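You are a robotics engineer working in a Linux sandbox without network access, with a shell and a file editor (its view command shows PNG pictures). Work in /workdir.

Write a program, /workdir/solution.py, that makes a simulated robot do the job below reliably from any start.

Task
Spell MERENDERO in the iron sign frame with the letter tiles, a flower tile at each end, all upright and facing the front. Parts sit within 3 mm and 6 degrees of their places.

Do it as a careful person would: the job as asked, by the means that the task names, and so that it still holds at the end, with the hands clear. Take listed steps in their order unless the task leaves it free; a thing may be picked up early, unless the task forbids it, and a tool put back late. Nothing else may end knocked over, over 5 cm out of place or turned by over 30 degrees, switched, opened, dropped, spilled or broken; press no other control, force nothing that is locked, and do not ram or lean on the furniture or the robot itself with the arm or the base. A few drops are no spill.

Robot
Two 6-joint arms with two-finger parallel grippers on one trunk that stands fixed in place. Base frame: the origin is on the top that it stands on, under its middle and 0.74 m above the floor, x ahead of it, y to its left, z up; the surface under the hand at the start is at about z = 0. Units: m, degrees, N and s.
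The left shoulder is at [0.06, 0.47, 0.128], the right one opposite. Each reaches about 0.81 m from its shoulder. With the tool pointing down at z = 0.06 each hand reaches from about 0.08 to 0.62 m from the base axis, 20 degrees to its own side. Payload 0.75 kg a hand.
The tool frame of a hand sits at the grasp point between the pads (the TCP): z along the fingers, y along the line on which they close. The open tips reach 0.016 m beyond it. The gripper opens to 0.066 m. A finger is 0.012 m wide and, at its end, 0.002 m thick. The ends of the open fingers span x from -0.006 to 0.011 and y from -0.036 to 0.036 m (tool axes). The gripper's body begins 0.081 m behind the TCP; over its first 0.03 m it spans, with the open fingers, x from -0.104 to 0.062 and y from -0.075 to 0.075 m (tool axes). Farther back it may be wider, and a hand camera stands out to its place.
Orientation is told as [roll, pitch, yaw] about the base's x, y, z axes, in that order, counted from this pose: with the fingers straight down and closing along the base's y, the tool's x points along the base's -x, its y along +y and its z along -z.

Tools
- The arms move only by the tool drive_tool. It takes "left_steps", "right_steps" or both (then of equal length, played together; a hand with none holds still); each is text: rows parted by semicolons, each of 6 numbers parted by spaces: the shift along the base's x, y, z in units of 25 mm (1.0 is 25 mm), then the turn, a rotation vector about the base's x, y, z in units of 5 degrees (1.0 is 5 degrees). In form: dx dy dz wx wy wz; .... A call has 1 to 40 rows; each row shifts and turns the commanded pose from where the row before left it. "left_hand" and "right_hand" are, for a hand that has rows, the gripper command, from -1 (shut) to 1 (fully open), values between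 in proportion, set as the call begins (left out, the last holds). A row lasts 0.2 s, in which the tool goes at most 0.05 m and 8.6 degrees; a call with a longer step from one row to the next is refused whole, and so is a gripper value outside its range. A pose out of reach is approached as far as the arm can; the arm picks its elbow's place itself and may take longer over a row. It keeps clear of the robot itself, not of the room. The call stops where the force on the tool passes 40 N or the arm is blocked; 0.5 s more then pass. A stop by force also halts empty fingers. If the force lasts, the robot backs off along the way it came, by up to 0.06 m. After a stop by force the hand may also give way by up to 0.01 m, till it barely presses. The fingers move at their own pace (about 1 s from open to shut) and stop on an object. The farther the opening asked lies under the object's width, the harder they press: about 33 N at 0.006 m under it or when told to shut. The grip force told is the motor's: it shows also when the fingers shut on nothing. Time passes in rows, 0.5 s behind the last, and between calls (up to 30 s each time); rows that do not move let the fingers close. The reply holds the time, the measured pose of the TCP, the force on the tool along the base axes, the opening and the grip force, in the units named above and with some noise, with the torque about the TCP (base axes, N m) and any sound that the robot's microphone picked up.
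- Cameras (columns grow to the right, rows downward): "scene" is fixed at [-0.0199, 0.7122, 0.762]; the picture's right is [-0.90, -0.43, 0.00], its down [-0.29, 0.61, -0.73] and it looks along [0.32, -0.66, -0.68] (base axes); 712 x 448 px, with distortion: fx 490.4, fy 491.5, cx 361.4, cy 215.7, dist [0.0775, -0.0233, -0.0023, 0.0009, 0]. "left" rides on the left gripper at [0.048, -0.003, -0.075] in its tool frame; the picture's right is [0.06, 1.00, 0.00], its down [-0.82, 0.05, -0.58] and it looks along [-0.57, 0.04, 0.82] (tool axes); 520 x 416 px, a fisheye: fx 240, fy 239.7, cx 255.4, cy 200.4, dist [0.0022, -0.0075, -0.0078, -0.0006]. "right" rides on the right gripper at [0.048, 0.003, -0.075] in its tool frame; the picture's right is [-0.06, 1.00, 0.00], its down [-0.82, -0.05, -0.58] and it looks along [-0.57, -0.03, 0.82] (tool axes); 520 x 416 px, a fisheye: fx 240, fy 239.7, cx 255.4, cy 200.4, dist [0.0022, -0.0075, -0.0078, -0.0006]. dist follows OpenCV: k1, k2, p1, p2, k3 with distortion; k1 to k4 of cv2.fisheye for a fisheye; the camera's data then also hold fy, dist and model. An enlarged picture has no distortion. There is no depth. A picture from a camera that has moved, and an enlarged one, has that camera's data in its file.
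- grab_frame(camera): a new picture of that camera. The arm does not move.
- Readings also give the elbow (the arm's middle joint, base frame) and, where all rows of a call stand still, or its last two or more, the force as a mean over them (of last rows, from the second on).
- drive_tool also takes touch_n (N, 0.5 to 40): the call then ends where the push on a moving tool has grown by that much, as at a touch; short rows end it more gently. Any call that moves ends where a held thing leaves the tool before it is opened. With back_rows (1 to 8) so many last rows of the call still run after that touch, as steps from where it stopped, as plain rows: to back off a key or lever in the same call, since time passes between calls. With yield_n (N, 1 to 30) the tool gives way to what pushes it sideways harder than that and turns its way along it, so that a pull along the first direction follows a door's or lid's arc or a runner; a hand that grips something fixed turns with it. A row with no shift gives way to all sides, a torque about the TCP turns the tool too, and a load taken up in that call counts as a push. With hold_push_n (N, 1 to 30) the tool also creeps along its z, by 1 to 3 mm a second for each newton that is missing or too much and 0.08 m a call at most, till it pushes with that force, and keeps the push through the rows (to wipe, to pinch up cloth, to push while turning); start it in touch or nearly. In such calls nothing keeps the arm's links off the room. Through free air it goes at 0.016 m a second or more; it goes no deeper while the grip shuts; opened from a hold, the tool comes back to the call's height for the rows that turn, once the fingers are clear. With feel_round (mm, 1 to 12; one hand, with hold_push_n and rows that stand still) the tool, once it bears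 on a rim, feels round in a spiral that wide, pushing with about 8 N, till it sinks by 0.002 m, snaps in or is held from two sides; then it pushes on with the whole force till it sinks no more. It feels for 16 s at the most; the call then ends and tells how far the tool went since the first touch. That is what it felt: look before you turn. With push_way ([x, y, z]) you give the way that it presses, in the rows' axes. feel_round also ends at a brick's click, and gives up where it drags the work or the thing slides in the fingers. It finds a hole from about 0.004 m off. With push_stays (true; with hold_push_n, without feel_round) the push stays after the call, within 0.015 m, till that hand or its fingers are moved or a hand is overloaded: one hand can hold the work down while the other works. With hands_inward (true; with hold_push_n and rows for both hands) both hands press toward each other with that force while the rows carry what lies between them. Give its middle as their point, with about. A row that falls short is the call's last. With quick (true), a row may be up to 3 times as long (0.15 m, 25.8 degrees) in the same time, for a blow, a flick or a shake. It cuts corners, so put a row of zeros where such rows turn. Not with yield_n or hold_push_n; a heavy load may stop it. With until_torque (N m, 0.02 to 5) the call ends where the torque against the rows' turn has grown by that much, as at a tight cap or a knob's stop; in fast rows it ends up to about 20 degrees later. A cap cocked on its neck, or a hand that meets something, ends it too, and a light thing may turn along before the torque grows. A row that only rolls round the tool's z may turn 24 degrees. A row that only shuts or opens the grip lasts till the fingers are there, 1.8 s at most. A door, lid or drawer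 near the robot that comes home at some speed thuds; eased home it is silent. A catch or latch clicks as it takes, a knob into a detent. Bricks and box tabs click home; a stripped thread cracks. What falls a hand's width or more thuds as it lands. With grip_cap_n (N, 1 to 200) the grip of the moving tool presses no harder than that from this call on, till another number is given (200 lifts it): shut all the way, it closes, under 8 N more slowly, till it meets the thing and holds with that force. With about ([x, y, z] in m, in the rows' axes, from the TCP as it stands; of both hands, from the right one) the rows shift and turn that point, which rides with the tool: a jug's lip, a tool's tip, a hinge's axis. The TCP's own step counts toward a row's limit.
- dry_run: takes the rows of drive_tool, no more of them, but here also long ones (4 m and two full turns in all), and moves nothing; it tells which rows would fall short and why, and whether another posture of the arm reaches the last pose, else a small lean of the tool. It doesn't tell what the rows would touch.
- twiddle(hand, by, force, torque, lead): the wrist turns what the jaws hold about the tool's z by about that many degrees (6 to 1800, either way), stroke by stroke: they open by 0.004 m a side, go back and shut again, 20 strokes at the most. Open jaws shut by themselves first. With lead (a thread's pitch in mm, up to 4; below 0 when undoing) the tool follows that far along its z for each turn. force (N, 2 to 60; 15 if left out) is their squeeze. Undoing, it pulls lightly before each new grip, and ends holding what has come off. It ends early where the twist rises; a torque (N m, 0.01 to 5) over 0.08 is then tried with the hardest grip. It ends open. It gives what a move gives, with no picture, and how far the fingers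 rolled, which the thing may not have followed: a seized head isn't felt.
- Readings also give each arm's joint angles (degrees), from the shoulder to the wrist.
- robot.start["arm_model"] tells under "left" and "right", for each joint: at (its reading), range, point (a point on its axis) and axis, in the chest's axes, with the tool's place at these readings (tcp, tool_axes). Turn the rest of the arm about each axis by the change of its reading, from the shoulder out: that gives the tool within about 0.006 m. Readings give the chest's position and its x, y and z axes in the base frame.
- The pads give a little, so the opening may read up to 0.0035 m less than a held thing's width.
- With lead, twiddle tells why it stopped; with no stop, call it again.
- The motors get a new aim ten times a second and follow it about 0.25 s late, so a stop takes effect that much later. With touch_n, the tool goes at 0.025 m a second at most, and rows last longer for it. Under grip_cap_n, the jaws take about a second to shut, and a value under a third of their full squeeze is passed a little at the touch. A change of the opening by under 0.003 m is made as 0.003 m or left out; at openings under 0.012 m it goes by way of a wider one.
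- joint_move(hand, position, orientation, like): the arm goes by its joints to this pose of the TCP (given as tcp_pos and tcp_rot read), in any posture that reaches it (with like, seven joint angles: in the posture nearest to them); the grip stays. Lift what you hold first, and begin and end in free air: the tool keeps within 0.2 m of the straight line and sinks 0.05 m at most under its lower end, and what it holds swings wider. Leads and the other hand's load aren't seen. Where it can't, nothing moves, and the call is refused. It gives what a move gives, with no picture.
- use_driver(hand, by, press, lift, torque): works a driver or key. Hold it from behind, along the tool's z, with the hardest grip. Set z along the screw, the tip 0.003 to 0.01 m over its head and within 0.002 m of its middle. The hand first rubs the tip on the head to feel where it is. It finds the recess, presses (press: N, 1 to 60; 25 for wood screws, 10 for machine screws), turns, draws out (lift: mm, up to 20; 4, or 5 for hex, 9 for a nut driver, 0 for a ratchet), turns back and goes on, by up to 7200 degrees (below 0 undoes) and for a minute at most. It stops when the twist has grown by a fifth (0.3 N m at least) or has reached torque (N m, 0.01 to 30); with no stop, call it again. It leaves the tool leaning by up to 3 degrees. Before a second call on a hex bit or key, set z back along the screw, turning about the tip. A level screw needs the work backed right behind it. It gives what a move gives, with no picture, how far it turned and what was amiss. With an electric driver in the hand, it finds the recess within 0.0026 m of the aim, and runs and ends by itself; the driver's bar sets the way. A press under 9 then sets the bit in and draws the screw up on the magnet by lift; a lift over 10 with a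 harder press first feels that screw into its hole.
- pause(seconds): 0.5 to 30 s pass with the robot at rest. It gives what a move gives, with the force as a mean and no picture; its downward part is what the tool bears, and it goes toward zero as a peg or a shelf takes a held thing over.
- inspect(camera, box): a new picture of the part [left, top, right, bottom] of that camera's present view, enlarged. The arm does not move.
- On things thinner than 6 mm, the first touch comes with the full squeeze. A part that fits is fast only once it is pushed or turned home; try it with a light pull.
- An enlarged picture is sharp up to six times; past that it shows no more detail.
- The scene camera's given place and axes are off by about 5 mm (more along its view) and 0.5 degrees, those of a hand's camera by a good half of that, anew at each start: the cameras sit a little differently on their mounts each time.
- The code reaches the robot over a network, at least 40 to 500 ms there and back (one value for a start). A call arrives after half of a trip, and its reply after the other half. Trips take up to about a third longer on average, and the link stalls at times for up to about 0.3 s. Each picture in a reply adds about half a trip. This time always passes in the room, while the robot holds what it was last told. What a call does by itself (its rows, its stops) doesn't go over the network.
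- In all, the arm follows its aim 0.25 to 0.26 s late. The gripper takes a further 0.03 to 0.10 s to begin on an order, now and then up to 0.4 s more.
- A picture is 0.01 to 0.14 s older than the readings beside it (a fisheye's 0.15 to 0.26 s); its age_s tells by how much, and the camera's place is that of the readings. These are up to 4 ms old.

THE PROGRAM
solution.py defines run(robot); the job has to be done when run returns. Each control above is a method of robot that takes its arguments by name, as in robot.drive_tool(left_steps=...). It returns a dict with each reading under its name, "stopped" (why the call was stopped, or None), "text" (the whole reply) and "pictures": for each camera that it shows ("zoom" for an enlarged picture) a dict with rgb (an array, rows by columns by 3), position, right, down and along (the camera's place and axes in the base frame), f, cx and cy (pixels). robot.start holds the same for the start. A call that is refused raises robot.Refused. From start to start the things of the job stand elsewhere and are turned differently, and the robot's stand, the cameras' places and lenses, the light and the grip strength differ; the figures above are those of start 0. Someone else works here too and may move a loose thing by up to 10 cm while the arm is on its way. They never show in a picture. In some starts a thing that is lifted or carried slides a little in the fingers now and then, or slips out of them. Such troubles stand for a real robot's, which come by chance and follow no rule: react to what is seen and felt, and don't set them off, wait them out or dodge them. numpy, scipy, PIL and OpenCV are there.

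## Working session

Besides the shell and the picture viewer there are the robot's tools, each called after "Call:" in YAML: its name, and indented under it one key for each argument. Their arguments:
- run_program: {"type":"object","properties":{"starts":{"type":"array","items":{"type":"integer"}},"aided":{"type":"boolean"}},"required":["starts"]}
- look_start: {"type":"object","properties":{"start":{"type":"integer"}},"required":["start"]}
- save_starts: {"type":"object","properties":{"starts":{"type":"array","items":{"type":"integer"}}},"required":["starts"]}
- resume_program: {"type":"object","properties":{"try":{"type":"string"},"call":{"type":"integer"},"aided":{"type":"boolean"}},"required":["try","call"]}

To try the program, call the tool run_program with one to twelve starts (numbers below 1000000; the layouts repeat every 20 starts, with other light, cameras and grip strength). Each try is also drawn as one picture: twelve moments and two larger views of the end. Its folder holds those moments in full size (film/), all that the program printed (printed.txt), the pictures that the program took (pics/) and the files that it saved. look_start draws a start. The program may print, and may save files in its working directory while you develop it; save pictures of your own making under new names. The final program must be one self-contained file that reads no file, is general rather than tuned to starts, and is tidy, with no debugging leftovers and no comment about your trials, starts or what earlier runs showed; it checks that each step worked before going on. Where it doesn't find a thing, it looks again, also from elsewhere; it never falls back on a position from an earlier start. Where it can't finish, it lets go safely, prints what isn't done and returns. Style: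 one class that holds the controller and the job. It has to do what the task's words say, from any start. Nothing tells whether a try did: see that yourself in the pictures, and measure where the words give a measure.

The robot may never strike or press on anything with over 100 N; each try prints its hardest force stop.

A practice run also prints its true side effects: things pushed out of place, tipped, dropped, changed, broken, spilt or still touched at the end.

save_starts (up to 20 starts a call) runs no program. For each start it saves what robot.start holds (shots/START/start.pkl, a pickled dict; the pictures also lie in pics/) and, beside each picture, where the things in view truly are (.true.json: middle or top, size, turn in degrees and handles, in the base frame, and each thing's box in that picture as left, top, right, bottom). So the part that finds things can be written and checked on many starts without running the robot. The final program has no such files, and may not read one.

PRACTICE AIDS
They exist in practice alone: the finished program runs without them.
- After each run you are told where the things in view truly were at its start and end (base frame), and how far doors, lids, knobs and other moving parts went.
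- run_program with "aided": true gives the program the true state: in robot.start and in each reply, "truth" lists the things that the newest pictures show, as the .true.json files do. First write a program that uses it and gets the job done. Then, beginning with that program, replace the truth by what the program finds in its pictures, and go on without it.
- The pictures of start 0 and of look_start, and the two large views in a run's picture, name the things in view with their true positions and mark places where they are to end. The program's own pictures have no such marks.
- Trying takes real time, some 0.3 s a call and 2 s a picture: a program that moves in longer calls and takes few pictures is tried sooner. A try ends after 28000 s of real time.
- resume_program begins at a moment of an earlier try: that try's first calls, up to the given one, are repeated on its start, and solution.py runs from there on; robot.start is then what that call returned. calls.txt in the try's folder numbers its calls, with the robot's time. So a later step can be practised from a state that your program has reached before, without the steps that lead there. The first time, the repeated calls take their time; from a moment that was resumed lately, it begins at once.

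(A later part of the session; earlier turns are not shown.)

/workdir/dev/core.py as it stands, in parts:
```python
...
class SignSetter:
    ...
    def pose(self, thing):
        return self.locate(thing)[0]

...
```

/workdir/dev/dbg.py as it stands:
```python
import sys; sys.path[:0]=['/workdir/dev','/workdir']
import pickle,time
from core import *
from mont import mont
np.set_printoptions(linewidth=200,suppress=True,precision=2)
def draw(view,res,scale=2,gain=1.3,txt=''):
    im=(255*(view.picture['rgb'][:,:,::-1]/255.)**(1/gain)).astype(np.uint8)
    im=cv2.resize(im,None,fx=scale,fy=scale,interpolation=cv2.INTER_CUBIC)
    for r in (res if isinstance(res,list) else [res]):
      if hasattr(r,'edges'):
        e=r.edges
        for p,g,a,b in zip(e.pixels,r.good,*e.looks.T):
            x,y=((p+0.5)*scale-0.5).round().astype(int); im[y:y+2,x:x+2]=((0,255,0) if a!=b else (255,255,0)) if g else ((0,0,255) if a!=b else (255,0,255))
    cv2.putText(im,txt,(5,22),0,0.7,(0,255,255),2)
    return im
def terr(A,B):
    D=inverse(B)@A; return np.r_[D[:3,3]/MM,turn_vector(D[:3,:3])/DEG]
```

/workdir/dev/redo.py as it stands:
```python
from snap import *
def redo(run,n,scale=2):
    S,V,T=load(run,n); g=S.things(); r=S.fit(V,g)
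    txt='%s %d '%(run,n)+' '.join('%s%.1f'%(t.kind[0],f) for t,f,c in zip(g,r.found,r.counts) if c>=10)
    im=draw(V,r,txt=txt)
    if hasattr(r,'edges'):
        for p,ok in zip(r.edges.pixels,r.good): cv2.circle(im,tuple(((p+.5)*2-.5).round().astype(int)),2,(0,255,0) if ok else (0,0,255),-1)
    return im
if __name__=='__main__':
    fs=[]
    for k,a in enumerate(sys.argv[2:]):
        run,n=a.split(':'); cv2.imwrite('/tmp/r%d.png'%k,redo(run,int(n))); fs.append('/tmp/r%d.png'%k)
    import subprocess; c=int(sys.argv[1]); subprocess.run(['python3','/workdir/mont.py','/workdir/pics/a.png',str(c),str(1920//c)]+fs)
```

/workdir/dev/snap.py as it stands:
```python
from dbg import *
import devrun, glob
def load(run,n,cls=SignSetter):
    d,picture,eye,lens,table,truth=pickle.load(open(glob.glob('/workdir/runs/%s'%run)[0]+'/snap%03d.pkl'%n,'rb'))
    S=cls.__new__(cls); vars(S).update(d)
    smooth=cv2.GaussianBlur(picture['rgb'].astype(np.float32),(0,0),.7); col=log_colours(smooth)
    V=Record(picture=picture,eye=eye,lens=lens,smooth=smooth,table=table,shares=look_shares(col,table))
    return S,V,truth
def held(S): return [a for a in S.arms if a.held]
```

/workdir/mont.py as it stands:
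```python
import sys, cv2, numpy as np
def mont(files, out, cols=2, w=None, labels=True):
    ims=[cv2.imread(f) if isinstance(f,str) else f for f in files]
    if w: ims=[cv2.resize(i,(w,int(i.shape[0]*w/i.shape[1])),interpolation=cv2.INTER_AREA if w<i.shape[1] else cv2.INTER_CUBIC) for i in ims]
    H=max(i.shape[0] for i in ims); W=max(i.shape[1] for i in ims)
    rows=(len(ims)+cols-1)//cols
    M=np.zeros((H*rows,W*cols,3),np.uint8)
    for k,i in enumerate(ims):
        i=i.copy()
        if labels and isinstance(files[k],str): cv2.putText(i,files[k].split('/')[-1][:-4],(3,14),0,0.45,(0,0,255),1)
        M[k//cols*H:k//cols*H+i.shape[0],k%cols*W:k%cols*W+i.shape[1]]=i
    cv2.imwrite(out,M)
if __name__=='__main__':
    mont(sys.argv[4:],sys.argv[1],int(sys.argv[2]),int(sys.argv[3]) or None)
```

Call:
run_program:
  starts: [100,101,103,104,105,107,113,114,115,116,117,118]
  aided: true

```text
start 100: the program ran to its end; ended at 603 s after 387 calls; force stops 0; side effects: none; picture: runs/014_start100/film.png
truly, at the start (base frame, m): iron sign frame middle [0.257, 0.035, 0.036], turned 81.0 degrees; flower tile middle [0.36, 0.375, 0.042], turned -90.0 degrees; letter tile middle [0.26, -0.263, 0.042], turned -90.0 degrees; letter tile middle [0.26, 0.323, 0.042], turned -90.0 degrees; letter tile middle [0.36, 0.427, 0.042], turned -90.0 degrees; letter tile middle [0.36, -0.315, 0.042], turned -90.0 degrees; letter tile middle [0.26, 0.427, 0.042], turned -90.0 degrees; letter tile middle [0.26, -0.367, 0.042], turned -90.0 degrees; letter tile middle [0.26, -0.315, 0.042], turned -90.0 degrees; letter tile middle [0.36, -0.263, 0.042], turned -90.0 degrees; letter tile middle [0.26, 0.375, 0.042], turned -90.0 degrees; flower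 tile middle [0.36, 0.323, 0.042], turned -90.0 degrees
truly, at the end (base frame, m): iron sign frame middle [0.257, 0.035, 0.036], turned 81.0 degrees; flower tile middle [0.289, 0.232, 0.066], turned 81.0 degrees; letter tile middle [0.232, -0.123, 0.066], turned 81.0 degrees; letter tile middle [0.269, 0.114, 0.066], turned 81.0 degrees; letter tile middle [0.276, 0.153, 0.066], turned 81.0 degrees; letter tile middle [0.238, -0.084, 0.066], turned 81.0 degrees; letter tile middle [0.257, 0.035, 0.066], turned 81.0 degrees; letter tile middle [0.263, 0.074, 0.066], turned 81.0 degrees; letter tile middle [0.25, -0.005, 0.066], turned 81.0 degrees; letter tile middle [0.244, -0.044, 0.066], turned 82.0 degrees; letter tile middle [0.283, 0.193, 0.066], turned 81.0 degrees; flower tile middle [0.225, -0.163, 0.066], turned 81.0 degrees
The sign is complete.

start 101: the program ran to its end; ended at 496 s after 359 calls; force stops 0; side effects: none; picture: runs/014_start101/film.png
truly, at the start (base frame, m): iron sign frame middle [0.418, 0.033, 0.036], turned -158.0 degrees; flower tile middle [0.24, -0.275, 0.042], turned 90.0 degrees; letter tile middle [0.34, 0.363, 0.042], turned 90.0 degrees; letter tile middle [0.34, -0.223, 0.042], turned 90.0 degrees; letter tile middle [0.24, -0.327, 0.042], turned 90.0 degrees; letter tile middle [0.24, 0.415, 0.042], turned 90.0 degrees; letter tile middle [0.34, -0.327, 0.042], turned 90.0 degrees; letter tile middle [0.34, 0.467, 0.042], turned 90.0 degrees; letter tile middle [0.34, 0.415, 0.042], turned 90.0 degrees; letter tile middle [0.24, 0.363, 0.042], turned 90.0 degrees; letter tile middle [0.34, -0.275, 0.042], turned 90.0 degrees; flower tile middle [0.24, -0.223, 0.042], turned 90.0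 degrees
truly, at the end (base frame, m): iron sign frame middle [0.418, 0.033, 0.036], turned -158.0 degrees; flower tile middle [0.232, -0.042, 0.066], turned -158.0 degrees; letter tile middle [0.566, 0.092, 0.066], turned -158.0 degrees; letter tile middle [0.344, 0.002, 0.066], turned -158.0 degrees; letter tile middle [0.307, -0.013, 0.066], turned -158.0 degrees; letter tile middle [0.529, 0.078, 0.066], turned -157.0 degrees; letter tile middle [0.418, 0.032, 0.066], turned -158.0 degrees; letter tile middle [0.381, 0.017, 0.066], turned -158.0 degrees; letter tile middle [0.455, 0.047, 0.066], turned -158.0 degrees; letter tile middle [0.492, 0.062, 0.066], turned -158.0 degrees; letter tile middle [0.269, -0.027, 0.066], turned -158.0 degrees; flower tile middle [0.603, 0.108, 0.066], turned -158.0 degrees
The sign is complete.

start 103: the program ran to its end; ended at 618 s after 467 calls; force stops 0; side effects: none; picture: runs/014_start103/film.png
truly, at the start (base frame, m): iron sign frame middle [0.282, 0.118, 0.036], turned -4.0 degrees; flower tile middle [0.36, 0.375, 0.042], turned -90.0 degrees; letter tile middle [0.26, -0.263, 0.042], turned -90.0 degrees; letter tile middle [0.26, 0.323, 0.042], turned -90.0 degrees; letter tile middle [0.36, 0.427, 0.042], turned -90.0 degrees; letter tile middle [0.36, -0.315, 0.042], turned -90.0 degrees; letter tile middle [0.26, 0.427, 0.042], turned -90.0 degrees; letter tile middle [0.26, -0.367, 0.042], turned -90.0 degrees; letter tile middle [0.26, -0.315, 0.042], turned -90.0 degrees; letter tile middle [0.36, -0.263, 0.042], turned -90.0 degrees; letter tile middle [0.26, 0.375, 0.042], turned -90.0 degrees; flower tile middle [0.36, 0.323, 0.042], turned -90.0 degrees
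truly, at the end (base frame, m): iron sign frame middle [0.282, 0.118, 0.036], turned -4.0 degrees; flower tile middle [0.083, 0.133, 0.066], turned -4.0 degrees; letter tile middle [0.122, 0.13, 0.066], turned -5.0 degrees; letter tile middle [0.362, 0.112, 0.066], turned -4.0 degrees; letter tile middle [0.401, 0.109, 0.066], turned -4.0 degrees; letter tile middle [0.162, 0.127, 0.066], turned -4.0 degrees; letter tile middle [0.282, 0.118, 0.066], turned -4.0 degrees; letter tile middle [0.322, 0.115, 0.066], turned -4.0 degrees; letter tile middle [0.242, 0.121, 0.066], turned -4.0 degrees; letter tile middle [0.202, 0.124, 0.066], turned -4.0 degrees; letter tile middle [0.441, 0.106, 0.066], turned -4.0 degrees; flower tile middle [0.482, 0.102, 0.066], turned -4.0 degrees
The sign is complete.

start 104: the program ran to its end; ended at 687 s after 470 calls; force stops 0; side effects: none; picture: runs/014_start104/film.png
truly, at the start (base frame, m): iron sign frame middle [0.302, -0.116, 0.036], turned 36.0 degrees; flower tile middle [0.36, 0.275, 0.042], turned -90.0 degrees; letter tile middle [0.26, -0.363, 0.042], turned -90.0 degrees; letter tile middle [0.26, 0.223, 0.042], turned -90.0 degrees; letter tile middle [0.36, 0.327, 0.042], turned -90.0 degrees; letter tile middle [0.36, -0.415, 0.042], turned -90.0 degrees; letter tile middle [0.26, 0.327, 0.042], turned -90.0 degrees; letter tile middle [0.26, -0.467, 0.042], turned -90.0 degrees; letter tile middle [0.26, -0.415, 0.042], turned -90.0 degrees; letter tile middle [0.36, -0.363, 0.042], turned -90.0 degrees; letter tile middle [0.26, 0.275, 0.042], turned -90.0 degrees; flower tile middle [0.36, 0.223, 0.042], turned -90.0 degrees
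truly, at the end (base frame, m): iron sign frame middle [0.302, -0.116, 0.036], turned 36.0 degrees; flower tile middle [0.14, -0.232, 0.066], turned 36.0 degrees; letter tile middle [0.172, -0.209, 0.066], turned 35.0 degrees; letter tile middle [0.367, -0.069, 0.066], turned 36.0 degrees; letter tile middle [0.399, -0.046, 0.066], turned 36.0 degrees; letter tile middle [0.205, -0.186, 0.066], turned 37.0 degrees; letter tile middle [0.302, -0.116, 0.066], turned 36.0 degrees; letter tile middle [0.334, -0.093, 0.066], turned 36.0 degrees; letter tile middle [0.269, -0.14, 0.066], turned 36.0 degrees; letter tile middle [0.237, -0.163, 0.066], turned 36.0 degrees; letter tile middle [0.432, -0.023, 0.066], turned 36.0 degrees; flower tile middle [0.465, 0.001, 0.066], turned 36.0 degrees
The sign is complete.

start 105: the program ran to its end; ended at 515 s after 367 calls; force stops 0; side effects: none; picture: runs/014_start105/film.png
truly, at the start (base frame, m): iron sign frame middle [0.239, -0.027, 0.036], turned 58.0 degrees; flower tile middle [0.31, 0.325, 0.042], turned -90.0 degrees; letter tile middle [0.21, -0.313, 0.042], turned -90.0 degrees; letter tile middle [0.21, 0.273, 0.042], turned -90.0 degrees; letter tile middle [0.31, 0.377, 0.042], turned -90.0 degrees; letter tile middle [0.31, -0.365, 0.042], turned -90.0 degrees; letter tile middle [0.21, 0.377, 0.042], turned -90.0 degrees; letter tile middle [0.21, -0.417, 0.042], turned -90.0 degrees; letter tile middle [0.21, -0.365, 0.042], turned -90.0 degrees; letter tile middle [0.31, -0.313, 0.042], turned -90.0 degrees; letter tile middle [0.21, 0.325, 0.042], turned -90.0 degrees; flower tile middle [0.31, 0.273, 0.042], turned -90.0 degrees
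truly, at the end (base frame, m): iron sign frame middle [0.239, -0.027, 0.036], turned 58.0 degrees; flower tile middle [0.346, 0.142, 0.066], turned 58.0 degrees; letter tile middle [0.153, -0.162, 0.066], turned 58.0 degrees; letter tile middle [0.282, 0.04, 0.066], turned 57.0 degrees; letter tile middle [0.304, 0.074, 0.066], turned 58.0 degrees; letter tile middle [0.174, -0.128, 0.066], turned 58.0 degrees; letter tile middle [0.239, -0.027, 0.066], turned 58.0 degrees; letter tile middle [0.261, 0.007, 0.066], turned 57.0 degrees; letter tile middle [0.217, -0.061, 0.066], turned 58.0 degrees; letter tile middle [0.196, -0.094, 0.066], turned 58.0 degrees; letter tile middle [0.325, 0.108, 0.066], turned 58.0 degrees; flower tile middle [0.132, -0.195, 0.066], turned 58.0 degrees
The sign is complete.

start 107: the program ran to its end; ended at 562 s after 393 calls; force stops 0; side effects: none; picture: runs/014_start107/film.png
truly, at the start (base frame, m): iron sign frame middle [0.285, -0.076, 0.036], turned -80.0 degrees; flower tile middle [0.36, 0.275, 0.042], turned -90.0 degrees; letter tile middle [0.26, -0.363, 0.042], turned -90.0 degrees; letter tile middle [0.26, 0.223, 0.042], turned -90.0 degrees; letter tile middle [0.36, 0.327, 0.042], turned -90.0 degrees; letter tile middle [0.36, -0.415, 0.042], turned -90.0 degrees; letter tile middle [0.26, 0.327, 0.042], turned -90.0 degrees; letter tile middle [0.26, -0.467, 0.042], turned -90.0 degrees; letter tile middle [0.26, -0.415, 0.042], turned -90.0 degrees; letter tile middle [0.36, -0.363, 0.042], turned -90.0 degrees; letter tile middle [0.26, 0.275, 0.042], turned -90.0 degrees; flower tile middle [0.36, 0.223, 0.042], turned -90.0 degrees
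truly, at the end (base frame, m): iron sign frame middle [0.285, -0.076, 0.036], turned -80.0 degrees; flower tile middle [0.25, 0.12, 0.066], turned -80.0 degrees; letter tile middle [0.257, 0.081, 0.066], turned -80.0 degrees; letter tile middle [0.264, 0.042, 0.066], turned -80.0 degrees; letter tile middle [0.271, 0.003, 0.066], turned -80.0 degrees; letter tile middle [0.299, -0.156, 0.066], turned -81.0 degrees; letter tile middle [0.285, -0.077, 0.066], turned -80.0 degrees; letter tile middle [0.292, -0.116, 0.066], turned -80.0 degrees; letter tile middle [0.278, -0.037, 0.066], turned -80.0 degrees; letter tile middle [0.307, -0.195, 0.066], turned -80.0 degrees; letter tile middle [0.314, -0.234, 0.066], turned -80.0 degrees; flower tile middle [0.321, -0.273, 0.066], turned -80.0 degrees
The sign is complete.

start 113: the program ran to its end; ended at 587 s after 392 calls; force stops 0; side effects: none; picture: runs/014_start113/film.png
truly, at the start (base frame, m): iron sign frame middle [0.329, -0.068, 0.036], turned -103.0 degrees; flower tile middle [0.36, 0.275, 0.042], turned -90.0 degrees; letter tile middle [0.26, -0.363, 0.042], turned -90.0 degrees; letter tile middle [0.26, 0.223, 0.042], turned -90.0 degrees; letter tile middle [0.36, 0.327, 0.042], turned -90.0 degrees; letter tile middle [0.36, -0.415, 0.042], turned -90.0 degrees; letter tile middle [0.26, 0.327, 0.042], turned -90.0 degrees; letter tile middle [0.26, -0.467, 0.042], turned -90.0 degrees; letter tile middle [0.26, -0.415, 0.042], turned -90.0 degrees; letter tile middle [0.36, -0.363, 0.042], turned -90.0 degrees; letter tile middle [0.26, 0.275, 0.042], turned -90.0 degrees; flower tile middle [0.36, 0.223, 0.042], turned -90.0 degrees
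truly, at the end (base frame, m): iron sign frame middle [0.329, -0.068, 0.036], turned -103.0 degrees; flower tile middle [0.374, 0.126, 0.066], turned -103.0 degrees; letter tile middle [0.366, 0.088, 0.066], turned -103.0 degrees; letter tile middle [0.356, 0.048, 0.066], turned -103.0 degrees; letter tile middle [0.347, 0.009, 0.066], turned -104.0 degrees; letter tile middle [0.31, -0.146, 0.066], turned -103.0 degrees; letter tile middle [0.329, -0.069, 0.066], turned -104.0 degrees; letter tile middle [0.319, -0.107, 0.066], turned -103.0 degrees; letter tile middle [0.338, -0.029, 0.066], turned -103.0 degrees; letter tile middle [0.301, -0.185, 0.066], turned -103.0 degrees; letter tile middle [0.292, -0.224, 0.066], turned -103.0 degrees; flower tile middle [0.283, -0.263, 0.066], turned -103.0 degrees
The sign is complete.

start 114: the program ran to its end; ended at 853 s after 581 calls; force stops 0; side effects: none; picture: runs/014_start114/film.png
truly, at the start (base frame, m): iron sign frame middle [0.168, -0.112, 0.036], turned -93.0 degrees; flower tile middle [0.31, 0.225, 0.042], turned -90.0 degrees; letter tile middle [0.21, -0.413, 0.042], turned -90.0 degrees; letter tile middle [0.21, 0.173, 0.042], turned -90.0 degrees; letter tile middle [0.31, 0.277, 0.042], turned -90.0 degrees; letter tile middle [0.31, -0.465, 0.042], turned -90.0 degrees; letter tile middle [0.21, 0.277, 0.042], turned -90.0 degrees; letter tile middle [0.21, -0.517, 0.042], turned -90.0 degrees; letter tile middle [0.21, -0.465, 0.042], turned -90.0 degrees; letter tile middle [0.31, -0.413, 0.042], turned -90.0 degrees; letter tile middle [0.21, 0.225, 0.042], turned -90.0 degrees; flower tile middle [0.31, 0.173, 0.042], turned -90.0 degrees
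truly, at the end (base frame, m): iron sign frame middle [0.168, -0.112, 0.036], turned -93.0 degrees; flower tile middle [0.177, 0.088, 0.066], turned -93.0 degrees; letter tile middle [0.176, 0.048, 0.066], turned -93.0 degrees; letter tile middle [0.174, 0.008, 0.066], turned -92.0 degrees; letter tile middle [0.172, -0.032, 0.066], turned -92.0 degrees; letter tile middle [0.165, -0.191, 0.066], turned -93.0 degrees; letter tile middle [0.169, -0.112, 0.066], turned -92.0 degrees; letter tile middle [0.167, -0.151, 0.066], turned -93.0 degrees; letter tile middle [0.17, -0.072, 0.066], turned -92.0 degrees; letter tile middle [0.163, -0.232, 0.066], turned -94.0 degrees; letter tile middle [0.301, 0.009, 0.038], turned -119.0 degrees; flower tile middle [0.31, 0.173, 0.042], turned -90.0 degrees
Setback: the held tile was not seen.
Setback: the held tile was not seen.
Setback: the held tile was not seen.
Setback: the held tile was not seen.
Setback: the held tile was not seen.
Setback: the held tile was not seen.
Setback: the held tile was not seen.
Not done: O in slot 10, * in slot 11.

start 115: the program ran to its end; ended at 754 s after 472 calls; force stops 0; side effects: none; picture: runs/014_start115/film.png
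truly, at the start (base frame, m): iron sign frame middle [0.283, -0.069, 0.036], turned 30.0 degrees; flower tile middle [0.36, 0.275, 0.042], turned -90.0 degrees; letter tile middle [0.26, -0.363, 0.042], turned -90.0 degrees; letter tile middle [0.26, 0.223, 0.042], turned -90.0 degrees; letter tile middle [0.36, 0.327, 0.042], turned -90.0 degrees; letter tile middle [0.36, -0.415, 0.042], turned -90.0 degrees; letter tile middle [0.26, 0.327, 0.042], turned -90.0 degrees; letter tile middle [0.26, -0.467, 0.042], turned -90.0 degrees; letter tile middle [0.26, -0.415, 0.042], turned -90.0 degrees; letter tile middle [0.36, -0.363, 0.042], turned -90.0 degrees; letter tile middle [0.26, 0.275, 0.042], turned -90.0 degrees; flower tile middle [0.36, 0.223, 0.042], turned -90.0 degrees
truly, at the end (base frame, m): iron sign frame middle [0.283, -0.069, 0.036], turned 30.0 degrees; flower tile middle [0.11, -0.17, 0.066], turned 30.0 degrees; letter tile middle [0.145, -0.15, 0.066], turned 30.0 degrees; letter tile middle [0.249, -0.089, 0.066], turned 30.0 degrees; letter tile middle [0.386, -0.008, 0.066], turned 30.0 degrees; letter tile middle [0.18, -0.129, 0.066], turned 30.0 degrees; letter tile middle [0.283, -0.069, 0.066], turned 30.0 degrees; letter tile middle [0.318, -0.049, 0.066], turned 30.0 degrees; letter tile middle [0.352, -0.028, 0.066], turned 31.0 degrees; letter tile middle [0.214, -0.109, 0.066], turned 30.0 degrees; letter tile middle [0.421, 0.013, 0.066], turned 30.0 degrees; flower tile middle [0.456, 0.033, 0.066], turned 31.0 degrees
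The sign is complete.

start 116: the program ran to its end; ended at 795 s after 492 calls; force stops 0; side effects: none; picture: runs/014_start116/film.png
truly, at the start (base frame, m): iron sign frame middle [0.324, -0.097, 0.036], turned -135.0 degrees; flower tile middle [0.36, 0.275, 0.042], turned -90.0 degrees; letter tile middle [0.26, -0.363, 0.042], turned -90.0 degrees; letter tile middle [0.26, 0.223, 0.042], turned -90.0 degrees; letter tile middle [0.36, 0.327, 0.042], turned -90.0 degrees; letter tile middle [0.36, -0.415, 0.042], turned -90.0 degrees; letter tile middle [0.26, 0.327, 0.042], turned -90.0 degrees; letter tile middle [0.26, -0.467, 0.042], turned -90.0 degrees; letter tile middle [0.26, -0.415, 0.042], turned -90.0 degrees; letter tile middle [0.36, -0.363, 0.042], turned -90.0 degrees; letter tile middle [0.26, 0.275, 0.042], turned -90.0 degrees; flower tile middle [0.36, 0.223, 0.042], turned -90.0 degrees
truly, at the end (base frame, m): iron sign frame middle [0.324, -0.097, 0.036], turned -135.0 degrees; flower tile middle [0.465, 0.046, 0.066], turned -134.0 degrees; letter tile middle [0.437, 0.017, 0.066], turned -135.0 degrees; letter tile middle [0.409, -0.011, 0.066], turned -135.0 degrees; letter tile middle [0.24, -0.182, 0.066], turned -134.0 degrees; letter tile middle [0.268, -0.154, 0.066], turned -134.0 degrees; letter tile middle [0.325, -0.096, 0.066], turned -135.0 degrees; letter tile middle [0.297, -0.125, 0.066], turned -135.0 degrees; letter tile middle [0.353, -0.068, 0.066], turned -135.0 degrees; letter tile middle [0.381, -0.04, 0.066], turned -135.0 degrees; letter tile middle [0.212, -0.21, 0.066], turned -135.0 degrees; flower tile middle [0.184, -0.239, 0.066], turned -135.0 degrees
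The sign is complete.

start 117: the program ran to its end; ended at 576 s after 408 calls; force stops 0; side effects: none; picture: runs/014_start117/film.png
truly, at the start (base frame, m): iron sign frame middle [0.239, -0.111, 0.036], turned -67.0 degrees; flower tile middle [0.36, 0.225, 0.042], turned -90.0 degrees; letter tile middle [0.26, -0.413, 0.042], turned -90.0 degrees; letter tile middle [0.26, 0.173, 0.042], turned -90.0 degrees; letter tile middle [0.36, 0.277, 0.042], turned -90.0 degrees; letter tile middle [0.36, -0.465, 0.042], turned -90.0 degrees; letter tile middle [0.26, 0.277, 0.042], turned -90.0 degrees; letter tile middle [0.26, -0.517, 0.042], turned -90.0 degrees; letter tile middle [0.26, -0.465, 0.042], turned -90.0 degrees; letter tile middle [0.36, -0.413, 0.042], turned -90.0 degrees; letter tile middle [0.26, 0.225, 0.042], turned -90.0 degrees; flower tile middle [0.36, 0.173, 0.042], turned -90.0 degrees
truly, at the end (base frame, m): iron sign frame middle [0.239, -0.111, 0.036], turned -67.0 degrees; flower tile middle [0.162, 0.073, 0.066], turned -67.0 degrees; letter tile middle [0.177, 0.036, 0.066], turned -69.0 degrees; letter tile middle [0.192, 0.0, 0.066], turned -68.0 degrees; letter tile middle [0.208, -0.038, 0.066], turned -67.0 degrees; letter tile middle [0.224, -0.074, 0.066], turned -68.0 degrees; letter tile middle [0.239, -0.112, 0.066], turned -67.0 degrees; letter tile middle [0.255, -0.148, 0.066], turned -68.0 degrees; letter tile middle [0.27, -0.184, 0.066], turned -68.0 degrees; letter tile middle [0.286, -0.222, 0.066], turned -68.0 degrees; letter tile middle [0.302, -0.259, 0.066], turned -67.0 degrees; flower tile middle [0.318, -0.296, 0.066], turned -67.0 degrees
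The sign is complete.

start 118: the program ran to its end; ended at 520 s after 392 calls; force stops 0; side effects: none; picture: runs/014_start118/film.png
truly, at the start (base frame, m): iron sign frame middle [0.264, 0.024, 0.036], turned -106.0 degrees; flower tile middle [0.36, 0.375, 0.042], turned -90.0 degrees; letter tile middle [0.26, -0.263, 0.042], turned -90.0 degrees; letter tile middle [0.26, 0.323, 0.042], turned -90.0 degrees; letter tile middle [0.36, 0.427, 0.042], turned -90.0 degrees; letter tile middle [0.36, -0.315, 0.042], turned -90.0 degrees; letter tile middle [0.26, 0.427, 0.042], turned -90.0 degrees; letter tile middle [0.26, -0.367, 0.042], turned -90.0 degrees; letter tile middle [0.26, -0.315, 0.042], turned -90.0 degrees; letter tile middle [0.36, -0.263, 0.042], turned -90.0 degrees; letter tile middle [0.26, 0.375, 0.042], turned -90.0 degrees; flower tile middle [0.36, 0.323, 0.042], turned -90.0 degrees
truly, at the end (base frame, m): iron sign frame middle [0.264, 0.024, 0.036], turned -106.0 degrees; flower tile middle [0.32, 0.216, 0.066], turned -106.0 degrees; letter tile middle [0.309, 0.178, 0.066], turned -106.0 degrees; letter tile middle [0.298, 0.139, 0.066], turned -106.0 degrees; letter tile middle [0.286, 0.101, 0.066], turned -107.0 degrees; letter tile middle [0.275, 0.063, 0.066], turned -106.0 degrees; letter tile middle [0.264, 0.024, 0.066], turned -106.0 degrees; letter tile middle [0.253, -0.014, 0.066], turned -106.0 degrees; letter tile middle [0.241, -0.052, 0.066], turned -106.0 degrees; letter tile middle [0.23, -0.091, 0.066], turned -106.0 degrees; letter tile middle [0.219, -0.13, 0.066], turned -106.0 degrees; flower tile middle [0.208, -0.167, 0.066], turned -106.0 degrees
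The sign is complete.
```

```bash
cd /workdir; grep -n -A60 'MOVE O' runs/014_start114/notes.txt | cut -c1-170 | grep -v check | head -70; for r in runs/014_*; do echo $r $(grep -c hover $r/notes.txt) $(grep -c seated $r/notes.txt) $(grep -c 'no witness' $r/notes.txt) $(grep -c 'stood' $r/notes.txt); done
```

```text
136:c282/86 MOVE O 9 left [2] False 
137-c293/89 witness 0.42 [ 0.56 -0.64  0.53] 
138-c297/90 trials [0.98 0.94 0.48 0.32 0.97] 
139-c297/91 load True 0.79 0.94 slid [-0.01  0.14 -0.08] [0.12] 
140-c299/91 down [ 1.5  -0.83  0.67] [-0.09 -0.4  -0.18] 
141-c303/92 stood True 0.99 1.0 TRUE-est [-1.45 -0.37  0.51] tilt 0 rel [-0.83 -1.02  0.82] esttilt [ 0.05 -0.17]
142-plan 0.5s
143:c303/92 MOVE O 9 right [34] True 
144-c315/95 frame True 0.82 0.71 
145-c315/95 no witness 
146-c316/95 frame True 0.82 0.71 
147-c318/95 trials [0.2  0.19 0.17 0.16 0.19] 
148-c318/96 load None 0.0 1.0 slid [-0.49  0.04  0.03] [-0.01] 
149-Setback: the held tile was not seen.
150-c329/96 margin inf 
155-plan 0.2s
156:c347/106 MOVE O 9 right [] True 
157-c350/107 frame True 0.79 0.73 
158-c350/107 no witness 
159-c351/107 frame True 0.79 0.73 
160-c353/107 trials [0.2  0.19 0.17 0.16 0.19] 
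161-c353/108 load None 0.0 1.0 slid [-0.29 -0.04  0.01] [-0.] 
162-Setback: the held tile was not seen.
163-c363/108 margin inf 
164-c367/110 down [ 0.37 -0.28  0.76] [-0.05  0.15 -0.05] 
168-plan 0.3s
169:c382/116 MOVE O 9 right [34] True 
170-c394/119 frame True 0.81 0.71 
171-c394/119 no witness 
172-c395/119 frame True 0.81 0.71 
173-c397/119 trials [0.2  0.19 0.17 0.16 0.19] 
174-c397/120 load None 0.0 1.0 slid [-0.8  -0.24  0.56] [-0.08] 
175-Setback: the held tile was not seen.
176-c407/120 margin inf 
177-c411/122 down [-1.79  0.46  0.29] [-0.09  0.16  0.1 ] 
181-plan 0.3s
182:c426/128 MOVE O 9 right [34] True 
183-c439/131 frame True 0.81 0.8 
184-c439/131 no witness 
185-c440/131 frame True 0.81 0.8 
186-c442/131 trials [0.2  0.19 0.17 0.16 0.19] 
187-c442/132 load None 0.0 1.0 slid [-0.    0.12 -0.  ] [-0.] 
188-Setback: the held tile was not seen.
189-c452/132 margin inf 
190-c456/134 down [-2.2  -1.6   0.31] [-0.09 -0.05  0.1 ] 
194-plan 0.3s
195:c470/140 MOVE O 9 right [34] True 
196-c482/143 frame True 0.84 0.82 
197-c482/143 no witness 
198-c483/143 frame True 0.84 0.82 
199-c485/143 trials [0.2  0.19 0.17 0.16 0.19] 
200-c485/144 load None 0.0 1.0 slid [-0.37  0.21  0.26] [-0.04] 
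201-Setback: the held tile was not seen.
202-c495/144 margin inf 
203-c499/146 down [0.25 2.73 0.94] [0.1  0.45 0.04] 
207-plan 0.3s
208:c513/152 MOVE O 9 right [35] True 
209-c525/155 frame True 0.9 0.57 
210-c525/155 no witness 
211-c526/155 frame True 0.9 0.57 
212-c528/155 trials [0.2  0.19 0.17 0.16 0.19] 
213-c528/156 load None 0.0 1.0 slid [ 0.75  0.09 -0.04] [-0.01] 
214-Setback: the held tile was not seen.
215-c538/156 margin inf 
216-c542/158 down [0.15 1.15 0.06] [-0.16  0.37 -0.  ] 
220-plan 0.3s
221:c557/164 MOVE O 9 right [34] True 
222-c569/167 frame True 0.88 0.79 
223-c569/167 no witness 
224-c570/167 frame True 0.88 0.79 
runs/014_start100 18 11 0 0
runs/014_start101 12 11 1 0
runs/014_start103 11 11 0 5
runs/014_start104 11 11 0 6
runs/014_start105 11 11 0 1
runs/014_start107 12 11 2 2
runs/014_start113 11 11 0 2
runs/014_start114 9 9 7 2
runs/014_start115 11 11 0 6
runs/014_start116 13 11 0 6
runs/014_start117 14 11 0 2
runs/014_start118 11 11 0 2
```

```bash
cd /workdir/dev && python3 redo.py 3 014_start114:95 014_start114:96 014_start107:$(grep -A3 'no witness' ../runs/014_start107/notes.txt | grep -m1 trials | sed 's/c[0-9]*\/\([0-9]*\).*/\1/' | awk '{print $1+1}'); grep -A8 'no witness' ../runs/014_start10[17]/notes.txt | cut -c1-170; grep -h 'hover\|sink\|MOVE' ../runs/014_start100/notes.txt | cut -c1-150 | head -80
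```

```text
../runs/014_start101/notes.txt:c40/15 no witness 
../runs/014_start101/notes.txt-c41/15 frame None 0.5 1.0 
../runs/014_start101/notes.txt-c43/15 trials [1.2] 
../runs/014_start101/notes.txt-c43/16 load True 1.0 1.0 slid [-1.11 -0.24  0.02] [-0.32] 
../runs/014_start101/notes.txt-c46/16 trials [1.2] 
../runs/014_start101/notes.txt-c46/17 load True 1.0 1.0 slid [-0.47  0.44  0.71] [-0.21] 
../runs/014_start101/notes.txt-c47/18 hover [-2.77 -0.77 51.87] 0.96 TRUE-est [ 8.95  1.1  -0.14] tilt 1 rel [ 0.99  0.19 -0.37] esttilt [-0.11  0.25]
../runs/014_start101/notes.txt-c48/18 again [-2.48 -1.2  50.8 ] 
../runs/014_start101/notes.txt-c49/18 sink 34 [-2.16  1.74 44.63] 
--
../runs/014_start107/notes.txt:c305/91 no witness 
../runs/014_start107/notes.txt-c306/91 frame True 0.83 0.88 
../runs/014_start107/notes.txt-c308/91 trials [1.19] 
../runs/014_start107/notes.txt-c308/92 load True 1.0 1.0 slid [ 0.32  0.27 -0.61] [0.18] 
../runs/014_start107/notes.txt-c311/92 trials [1.2] 
../runs/014_start107/notes.txt-c311/93 load True 0.99 1.0 slid [-0.63  0.29  0.48] [-0.29] 
../runs/014_start107/notes.txt-c312/94 hover [ 0.29 -0.31 52.09] 0.95 TRUE-est [1.11 0.42 0.05] tilt 1 rel [0.41 1.55 0.41] esttilt [-0.09 -0.19]
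../runs/014_start107/notes.txt-c313/94 sink 34 [-0.12 -0.4  34.33] 
../runs/014_start107/notes.txt-c314/94 sink 19 [-0.11 -0.45 19.16] 
--
../runs/014_start107/notes.txt:c353/104 no witness 
../runs/014_start107/notes.txt-c354/104 frame True 0.83 0.91 
../runs/014_start107/notes.txt-c356/104 trials [1.19] 
../runs/014_start107/notes.txt-c356/105 load True 1.0 1.0 slid [-0.69  0.29 -0.71] [-1.36] 
../runs/014_start107/notes.txt-c359/105 trials [1.2] 
../runs/014_start107/notes.txt-c359/106 load True 1.0 1.0 slid [-0.34  0.53  0.42] [-0.3] 
../runs/014_start107/notes.txt-c360/107 hover [ 0.09 -0.29 51.31] 0.75 TRUE-est [ 0.64 -0.7  -1.12] tilt 1 rel [ 0.14  0.54 -0.81] esttilt [-0.22  0.  ]
../runs/014_start107/notes.txt-c361/107 sink 34 [ 0.05 -0.12 34.39] 
../runs/014_start107/notes.txt-c362/107 sink 19 [-0.28 -0.47 19.59] 
c20/8 MOVE * 0 left [37] True 
c41/15 hover [ 2.25 -1.1  48.58] 0.97 TRUE-est [ 0.58  1.92 -1.49] tilt 1 rel [ 0.67  1.51 -1.08] esttilt [-0.56 -0.46]
c42/15 sink 34 [ 0.04 -0.05 37.93] 
c43/15 sink 31 [-0.3  -0.37 37.87] 
c47/17 hover [-0.25 -0.33 49.14] 0.95 TRUE-est [-0.18  1.49 -1.03] tilt 1 rel [ 0.01  1.11 -0.63] esttilt [-0.49 -0.22]
c48/17 sink 34 [ 0.49  0.82 31.52] 
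c49/17 sink 17 [-0.25  0.85 19.05] 
c50/17 sink 4 [-0.35  1.27  3.12] 
c54/18 MOVE D 6 right [3] True 
c74/25 hover [ 1.66 -4.65 50.32] 0.99 TRUE-est [-0.48  5.57 -1.07] tilt 1 rel [-0.23  0.7  -0.82] esttilt [-0.55  0.49]
c76/25 sink 34 [ 0.64 -0.51 39.09] 
c77/25 sink 31 [ 0.17 -0.44 32.48] 
c78/25 sink 17 [ 0.29 -0.43 18.66] 
c79/25 sink 4 [ 0.43 -0.07  4.23] 
c83/26 MOVE E 4 right [2] True 
c102/33 hover [ 0.01 -2.58 49.96] 0.89 TRUE-est [ 0.47  3.86 -0.87] tilt 1 rel [ 0.01  0.34 -0.46] esttilt [-0.23 -0.1 ]
c103/33 sink 34 [ 0.44 -0.32 33.13] 
c104/33 sink 18 [ 0.43 -0.07 18.48] 
c105/33 sink 3 [0.37 0.05 4.04] 
c109/34 MOVE N 5 left [34] True 
c129/41 hover [ 1.5  -1.07 48.56] 0.95 TRUE-est [ 0.42  4.01 -0.46] tilt 2 rel [-0.56  0.04 -0.06] esttilt [0.31 0.3 ]
c130/41 sink 34 [ 0.45 -0.11 33.75] 
c131/41 sink 19 [ 0.17  0.62 18.97] 
c132/41 sink 4 [0.14 0.39 4.98] 
c136/42 MOVE R 3 right [2] True 
c156/49 hover [-0.16 -2.97 49.18] 0.85 TRUE-est [ 0.14  2.54 -1.13] tilt 1 rel [-0.4   0.32 -0.68] esttilt [-0.04  0.01]
c157/49 sink 34 [-0.3  -0.42 33.55] 
c158/49 sink 19 [-0.65 -0.34 17.82] 
c159/49 sink 3 [-0.21 -0.44  1.67] 
c163/50 MOVE E 2 right [2] True 
c182/57 hover [-0.45 -2.89 51.03] 0.87 TRUE-est [ 1.1   2.19 -1.05] tilt 1 rel [ 0.31  0.84 -0.53] esttilt [-0.08  0.34]
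c183/57 sink 34 [ 0.01 -0.6  33.52] 
c184/57 sink 19 [ 0.52 -0.3  17.8 ] 
c185/57 sink 3 [ 0.39 -0.14  1.68] 
c189/58 MOVE E 7 left [34] True 
c209/65 hover [-0.14 -1.91 50.95] 0.93 TRUE-est [ 0.78  5.45 -0.81] tilt 0 rel [-0.91  1.01 -0.44] esttilt [-1.33  0.17]
c210/65 sink 34 [ 1.25 -1.   33.52] 
c211/65 sink 19 [ 1.17 -0.68 18.08] 
c212/65 sink 3 [ 1.18 -0.43  2.96] 
c216/66 MOVE M 1 right [2] True 
c236/73 hover [ 0.8  -2.09 50.44] 0.9 TRUE-est [ 2.29  2.09 -0.48] tilt 1 rel [0.48 0.93 0.07] esttilt [-1.67  0.22]
c237/73 sink 34 [ 0.24 -0.48 33.88] 
c238/73 sink 19 [ 0.25 -0.12 18.48] 
c239/73 sink 3 [ 0.15 -0.46  3.38] 
c243/74 MOVE R 8 left [34] True 
c262/81 hover [-0.02 -2.56 51.85] 0.99 TRUE-est [ 2.54  5.72 -0.7 ] tilt 2 rel [ 0.28  0.31 -0.34] esttilt [0.87 0.19]
c263/81 sink 34 [-0.01  0.34 34.48] 
c264/81 sink 19 [-0.14  0.74 20.44] 
c265/81 sink 5 [-0.31  0.53  6.26] 
c266/81 sink 1 [-0.35  0.26  1.45] 
c270/82 MOVE O 9 left [34] True 
c289/89 hover [ 2.89 -0.67 46.87] 0.92 TRUE-est [ 0.61  3.89 -0.71] tilt 1 rel [-1.44 -0.36 -0.36] esttilt [-0.51  0.34]
c291/89 sink 34 [ 0.4  -1.51 38.59] 
c292/89 sink 31 [ 0.25 -2.15 38.3 ] 
c296/91 hover [ 0.9   0.9  49.27] 0.98 TRUE-est [ 0.71  2.8  -0.11] tilt 2 rel [-1.23 -1.37  0.24] esttilt [-0.82 -0.98]
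c297/91 sink 34 [ 0.73 -1.66 38.9 ] 
c298/91 sink 31 [ 0.27 -2.67 38.74] 
c302/93 hover [-1.55 -1.74 50.7 ] 0.99 TRUE-est [ 0.84  3.57 -0.54] tilt 2 rel [-1.04 -0.61 -0.2 ] esttilt [-0.14 -0.11]
c303/93 sink 34 [ 0.68 -0.42 38.35] 
c304/93 sink 31 [ 0.58 -1.6  38.3 ] 
c308/95 hover [-0.55 -0.32 50.39] 0.96 TRUE-est [ 0.79  3.27 -0.23] tilt 1 rel [-1.05 -0.91  0.12] esttilt [-0.38 -0.08]
c309/95 sink 34 [ 0.77 -0.65 37.7 ] 
c310/95 sink 31 [ 0.74 -1.37 37.42] 
c314/97 hover [-1.01 -0.83 49.99] 0.97 TRUE-est [0.29 2.85 0.17] tilt 1 rel [-1.51 -1.34  0.51] esttilt [-0.24 -0.38]
c315/97 sink 34 [ 0.11 -1.63 38.98] 
c316/97 sink 31 [ 0.01 -2.29 38.84] 
c320/99 hover [ 0.47 -0.35 49.57] 0.98 TRUE-est [ 0.75  3.6  -0.4 ] tilt 2 rel [-1.02 -0.62 -0.06] esttilt [-0.47 -0.23]
c321/99 sink 34 [ 1.13  0.05 37.37] 
c322/99 sink 31 [ 1.3  -1.16 36.98] 
c323/99 sink 22 [-0.72 -5.47 36.45] 
c327/100 MOVE * 10 left [34] True 
c346/107 hover [ 0.56 -2.15 49.85] 0.73 TRUE-est [ 2.01  6.68 -0.71] tilt 2 rel [-0.04  0.2  -0.35] esttilt [0.32 0.51]
c347/107 sink 34 [-0.32 -0.9  37.88] 
c348/107 sink 31 [-0.11 -1.48 37.43] 
c352/109 hover [ 0.5  -0.74 50.8 ] 0.74 TRUE-est [ 2.29  6.08 -0.69] tilt 1 rel [ 0.25 -0.43 -0.3 ] esttilt [-0.04 -0.68]
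c353/109 sink 34 [-0.02  0.57 33.88] 
c354/109 sink 19 [ 0.33  0.11 20.  ] 
c355/109 sink 5 [0.05 0.38 6.  ] 
c356/109 sink 1 [-0.09  0.28  1.9 ] 
```

View /workdir/pics/a.png

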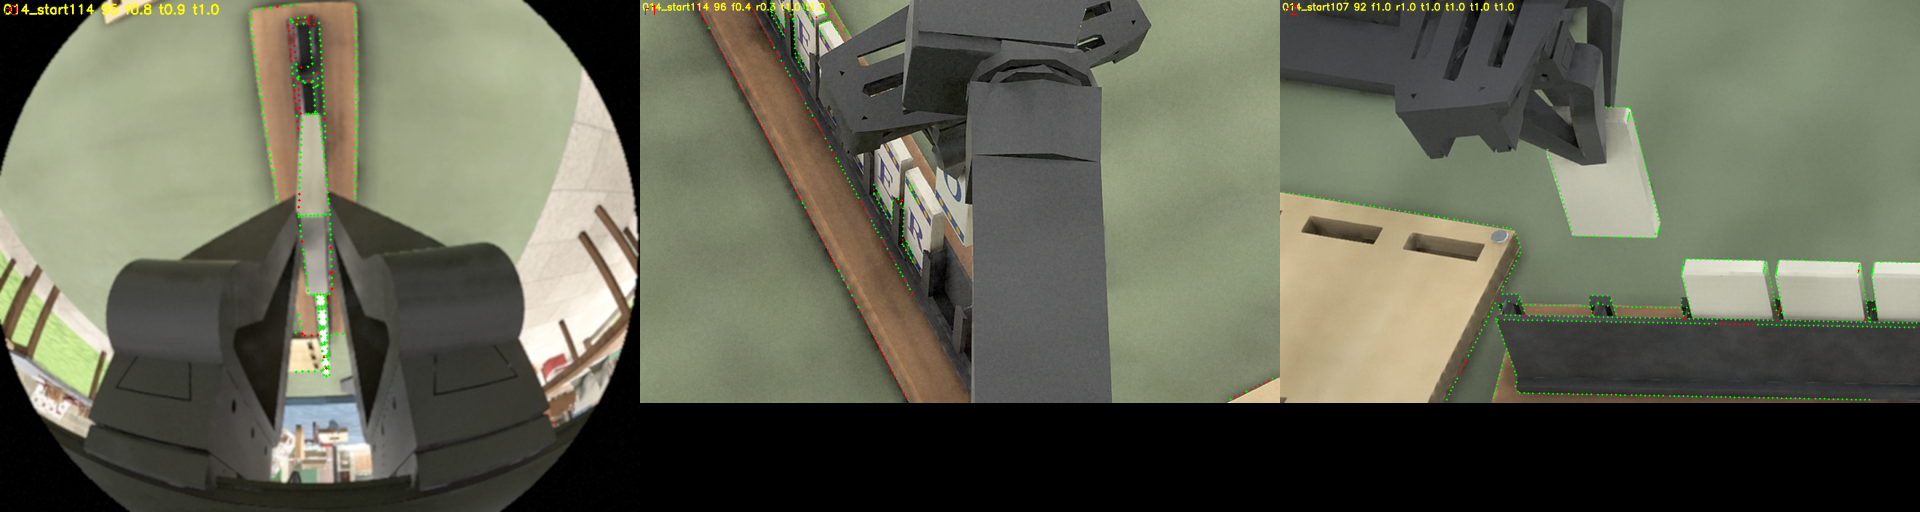

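```bash
cd /workdir/dev && python3 - <<'EOF'
from snap import *
S,V,T=load('014_start114',96)
print(S.pose(S.scene_eye)[:3,3],[ (a.name,S.pose(a.tool)[:3,3].round(2),np.degrees(a.q).round(0)) for a in S.arms])
for k in range(20):
    s=pickle.load(open('/workdir/shots/%d/start.pkl'%k,'rb')); print(k,np.round(s['pictures']['scene']['position'],2),end='; ')
EOF
grep -A22 'c289/89' ../runs/014_start100/notes.txt | tail -3; grep -A3 'sink 22' ../runs/014_start100/notes.txt; for s in 116 117 101 107; do grep -B3 -A2 'sink 31' ../runs/014_start$s/notes.txt | grep 'hover\|sink' | cut -c1-140; done
```

```text
[-0.12 -0.69  0.86] [('left', array([0.3 , 0.53, 0.26]), array([ 14., -21., 106.,   1.,  96.,  17.])), ('right', array([ 0.16, -0.27,  0.19]), array([ 59., -33., 127.,   7.,  75., -29.]))]
0 [-0.02  0.71  0.76]; 1 [ 0.87 -0.37  0.79]; 2 [ 0.05 -0.54  0.91]; 3 [ 1.11 -0.14  0.7 ]; 4 [0.94 0.25 0.77]; 5 [ 0.32 -0.71  0.76]; 6 [ 1.41 -0.14  0.82]; 7 [ 1.06 -0.18  1.1 ]; 8 [ 1.15 -0.04  1.01]; 9 [0.94 0.19 0.74]; 10 [0.99 0.08 0.68]; 11 [1.34 0.08 0.94]; 12 [ 0.92 -0.17  0.73]; 13 [ 0.94 -0.43  0.63]; 14 [1.01 0.18 1.09]; 15 [0.95 0.22 0.76]; 16 [ 0.99 -0.01  0.8 ]; 17 [ 0.99 -0.06  0.64]; 18 [ 1.2  -0.02  1.04]; 19 [0.85 0.27 0.71]; c313/96 load True 0.96 1.0 slid [-0.44  0.25  0.26] [-0.28] 
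c314/97 hover [-1.01 -0.83 49.99] 0.97 TRUE-est [0.29 2.85 0.17] tilt 1 rel [-1.51 -1.34  0.51] esttilt [-0.24 -0.38]
c315/97 sink 34 [ 0.11 -1.63 38.98] 
c323/99 sink 22 [-0.72 -5.47 36.45] 
c327/100 seated True 1.0 1.0 [ 0.2  -0.14  0.01] TRUE-est [1.65 3.54 0.15] tilt 0 rel [-0.12 -0.59  0.49] esttilt [ 0.06 -0.36]
plan 0.3s
c327/100 MOVE * 10 left [34] True 
c63/21 hover [ 0.44  0.06 51.83] 1.0 TRUE-est [ 3.15 -0.64 -0.25] tilt 1 rel [-0.   -0.1  -0.33] esttilt [0.24 0.06]
c64/21 sink 34 [-0.67 -0.39 38.55] 
c65/21 sink 31 [-0.61 -0.67 38.28] 
c96/31 hover [ 0.53  1.1  49.28] 0.98 TRUE-est [ 2.56 -2.05 -0.72] tilt 1 rel [-0.65 -0.93 -0.78] esttilt [ 0.48 -0.26]
c97/31 sink 34 [-1.61 -0.85 37.62] 
c98/31 sink 31 [-0.94  0.23 31.36] 
c99/31 sink 16 [-0.83  0.25 15.95] 
c100/31 sink 1 [-0.79 -0.17  1.83] 
c146/45 hover [-0.27 -1.64 50.76] 0.94 TRUE-est [ 3.31 -1.06 -1.21] tilt 1 rel [ 0.05  0.08 -1.26] esttilt [0.02 0.21]
c147/45 sink 34 [-1.22 -0.82 38.05] 
c148/45 sink 31 [-1.48 -0.88 37.78] 
c39/15 hover [ 0.05  0.45 51.3 ] 0.98 TRUE-est [ 2.97  1.27 -0.82] tilt 1 rel [ 2.87  1.38 -0.8 ] esttilt [0.15 0.24]
c40/15 sink 34 [ 1.87 -0.52 42.24] 
c41/15 sink 31 [ 4.11 -0.5  41.88] 
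c45/17 hover [ 2.2  -2.12 54.74] 0.98 TRUE-est [ 2.71  1.17 -1.24] tilt 2 rel [ 2.52  1.21 -1.24] esttilt [-0.98  0.41]
c46/17 sink 34 [ 3.21 -0.5  42.15] 
c47/17 sink 31 [ 4.   -0.6  42.02] 
c51/19 hover [-0.43 -1.89 54.58] 0.93 TRUE-est [ 2.66  1.   -1.09] tilt 1 rel [ 2.53  1.02 -1.08] esttilt [-0.39  0.15]
c52/19 sink 34 [ 3.79 -1.62 42.09] 
c53/19 sink 31 [ 4.67 -1.71 42.03] 
c47/18 hover [-2.77 -0.77 51.87] 0.96 TRUE-est [ 8.95  1.1  -0.14] tilt 1 rel [ 0.99  0.19 -0.37] esttilt [-0.11  0.25]
c49/18 sink 34 [-2.16  1.74 44.63] 
c50/18 sink 31 [-2.41  2.56 44.69] 
c135/44 hover [-0.42 -0.91 50.01] 0.96 TRUE-est [ 7.65  3.28 -0.34] tilt 1 rel [ 0.65 -0.06 -0.51] esttilt [-0.57 -0.16]
c136/44 sink 34 [-0.75 -0.04 38.13] 
c137/44 sink 31 [-0.71 -0.12 33.41] 
c138/44 sink 18 [-0.4   0.19 19.67] 
c139/44 sink 5 [-0.6   0.48  6.39] 
c273/84 hover [-0.46 -1.   48.04] 0.98 TRUE-est [ 7.39  1.47 -0.72] tilt 0 rel [ 0.62  0.2  -0.54] esttilt [ 0.26 -0.55]
c274/84 sink 34 [-0.33 -0.4  37.43] 
c275/84 sink 31 [-0.38 -0.32 30.16] 
c276/84 sink 15 [-0.11  0.06 13.  ] 
c277/84 sink 1 [-0.15  0.4   1.37] 
c68/23 hover [-0.24  0.03 50.22] 0.79 TRUE-est [0.05 3.06 0.17] tilt 1 rel [0.44 0.37 0.28] esttilt [-0.75  0.69]
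c69/23 sink 34 [-3.4   1.6  43.83] 
c70/23 sink 31 [-3.53  1.48 43.83] 
```

```bash
cd /workdir/dev && sed -n 1,36p ../runs/014_start117/notes.txt | cut -c1-150; python3 redo.py 3 014_start117:11 014_start117:12 014_start117:14 014_start117:15 014_start117:18 014_start117:19
```

```text
c12/2 margin 101.5 
plan 0.6s
c20/8 MOVE N 5 left [3] True 
c31/11 frame True 0.88 1.0 
c31/11 witness 0.42 [ 0.3  -0.79  0.54] 
c34/12 frame True 0.9 1.0 
c35/12 trials [1.19] 
c35/13 load True 0.98 0.97 slid [-0.93  0.53 -0.68] [1.07] 
c38/13 trials [1.2] 
c38/14 load True 1.0 1.0 slid [ 0.44 -0.15 -0.32] [0.25] 
c39/15 hover [ 0.05  0.45 51.3 ] 0.98 TRUE-est [ 2.97  1.27 -0.82] tilt 1 rel [ 2.87  1.38 -0.8 ] esttilt [0.15 0.24]
c40/15 sink 34 [ 1.87 -0.52 42.24] 
c41/15 sink 31 [ 4.11 -0.5  41.88] 
c44/15 trials [1.17] 
c44/16 load True 0.97 1.0 slid [ 0.76 -0.68  0.55] [-0.22] 
c45/17 hover [ 2.2  -2.12 54.74] 0.98 TRUE-est [ 2.71  1.17 -1.24] tilt 2 rel [ 2.52  1.21 -1.24] esttilt [-0.98  0.41]
c46/17 sink 34 [ 3.21 -0.5  42.15] 
c47/17 sink 31 [ 4.   -0.6  42.02] 
c50/17 trials [1.18] 
c50/18 load True 0.98 1.0 slid [ 0.33 -0.05  0.38] [-0.02] 
c51/19 hover [-0.43 -1.89 54.58] 0.93 TRUE-est [ 2.66  1.   -1.09] tilt 1 rel [ 2.53  1.02 -1.08] esttilt [-0.39  0.15]
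c52/19 sink 34 [ 3.79 -1.62 42.09] 
c53/19 sink 31 [ 4.67 -1.71 42.03] 
c56/19 trials [1.2] 
c56/20 load True 1.0 1.0 slid [ 0.3  -0.07  0.1 ] [-0.44] 
c57/21 hover [ 1.12 -0.71 53.47] 0.96 TRUE-est [ 2.74  0.53 -0.97] tilt 1 rel [ 2.55  0.54 -0.96] esttilt [-0.79 -0.12]
c58/21 sink 34 [-0.53 -0.52 33.53] 
c59/21 sink 19 [-0.88 -0.73 17.22] 
c60/21 sink 2 [-1.46 -0.69  2.98] 
c64/22 seated True 0.99 1.0 [-0.93 -0.25  0.38] TRUE-est [2.22 0.24 0.11] tilt 0 rel [1.9  0.17 0.12] esttilt [-0.07 -0.48]
plan 0.2s
c64/22 MOVE R 3 left [2] True 
c75/25 frame True 0.81 1.0 
c75/25 witness 0.42 [ 0.01 -0.84  0.55] 
c78/26 frame True 0.76 1.0 
c79/26 trials [1.15] 
```

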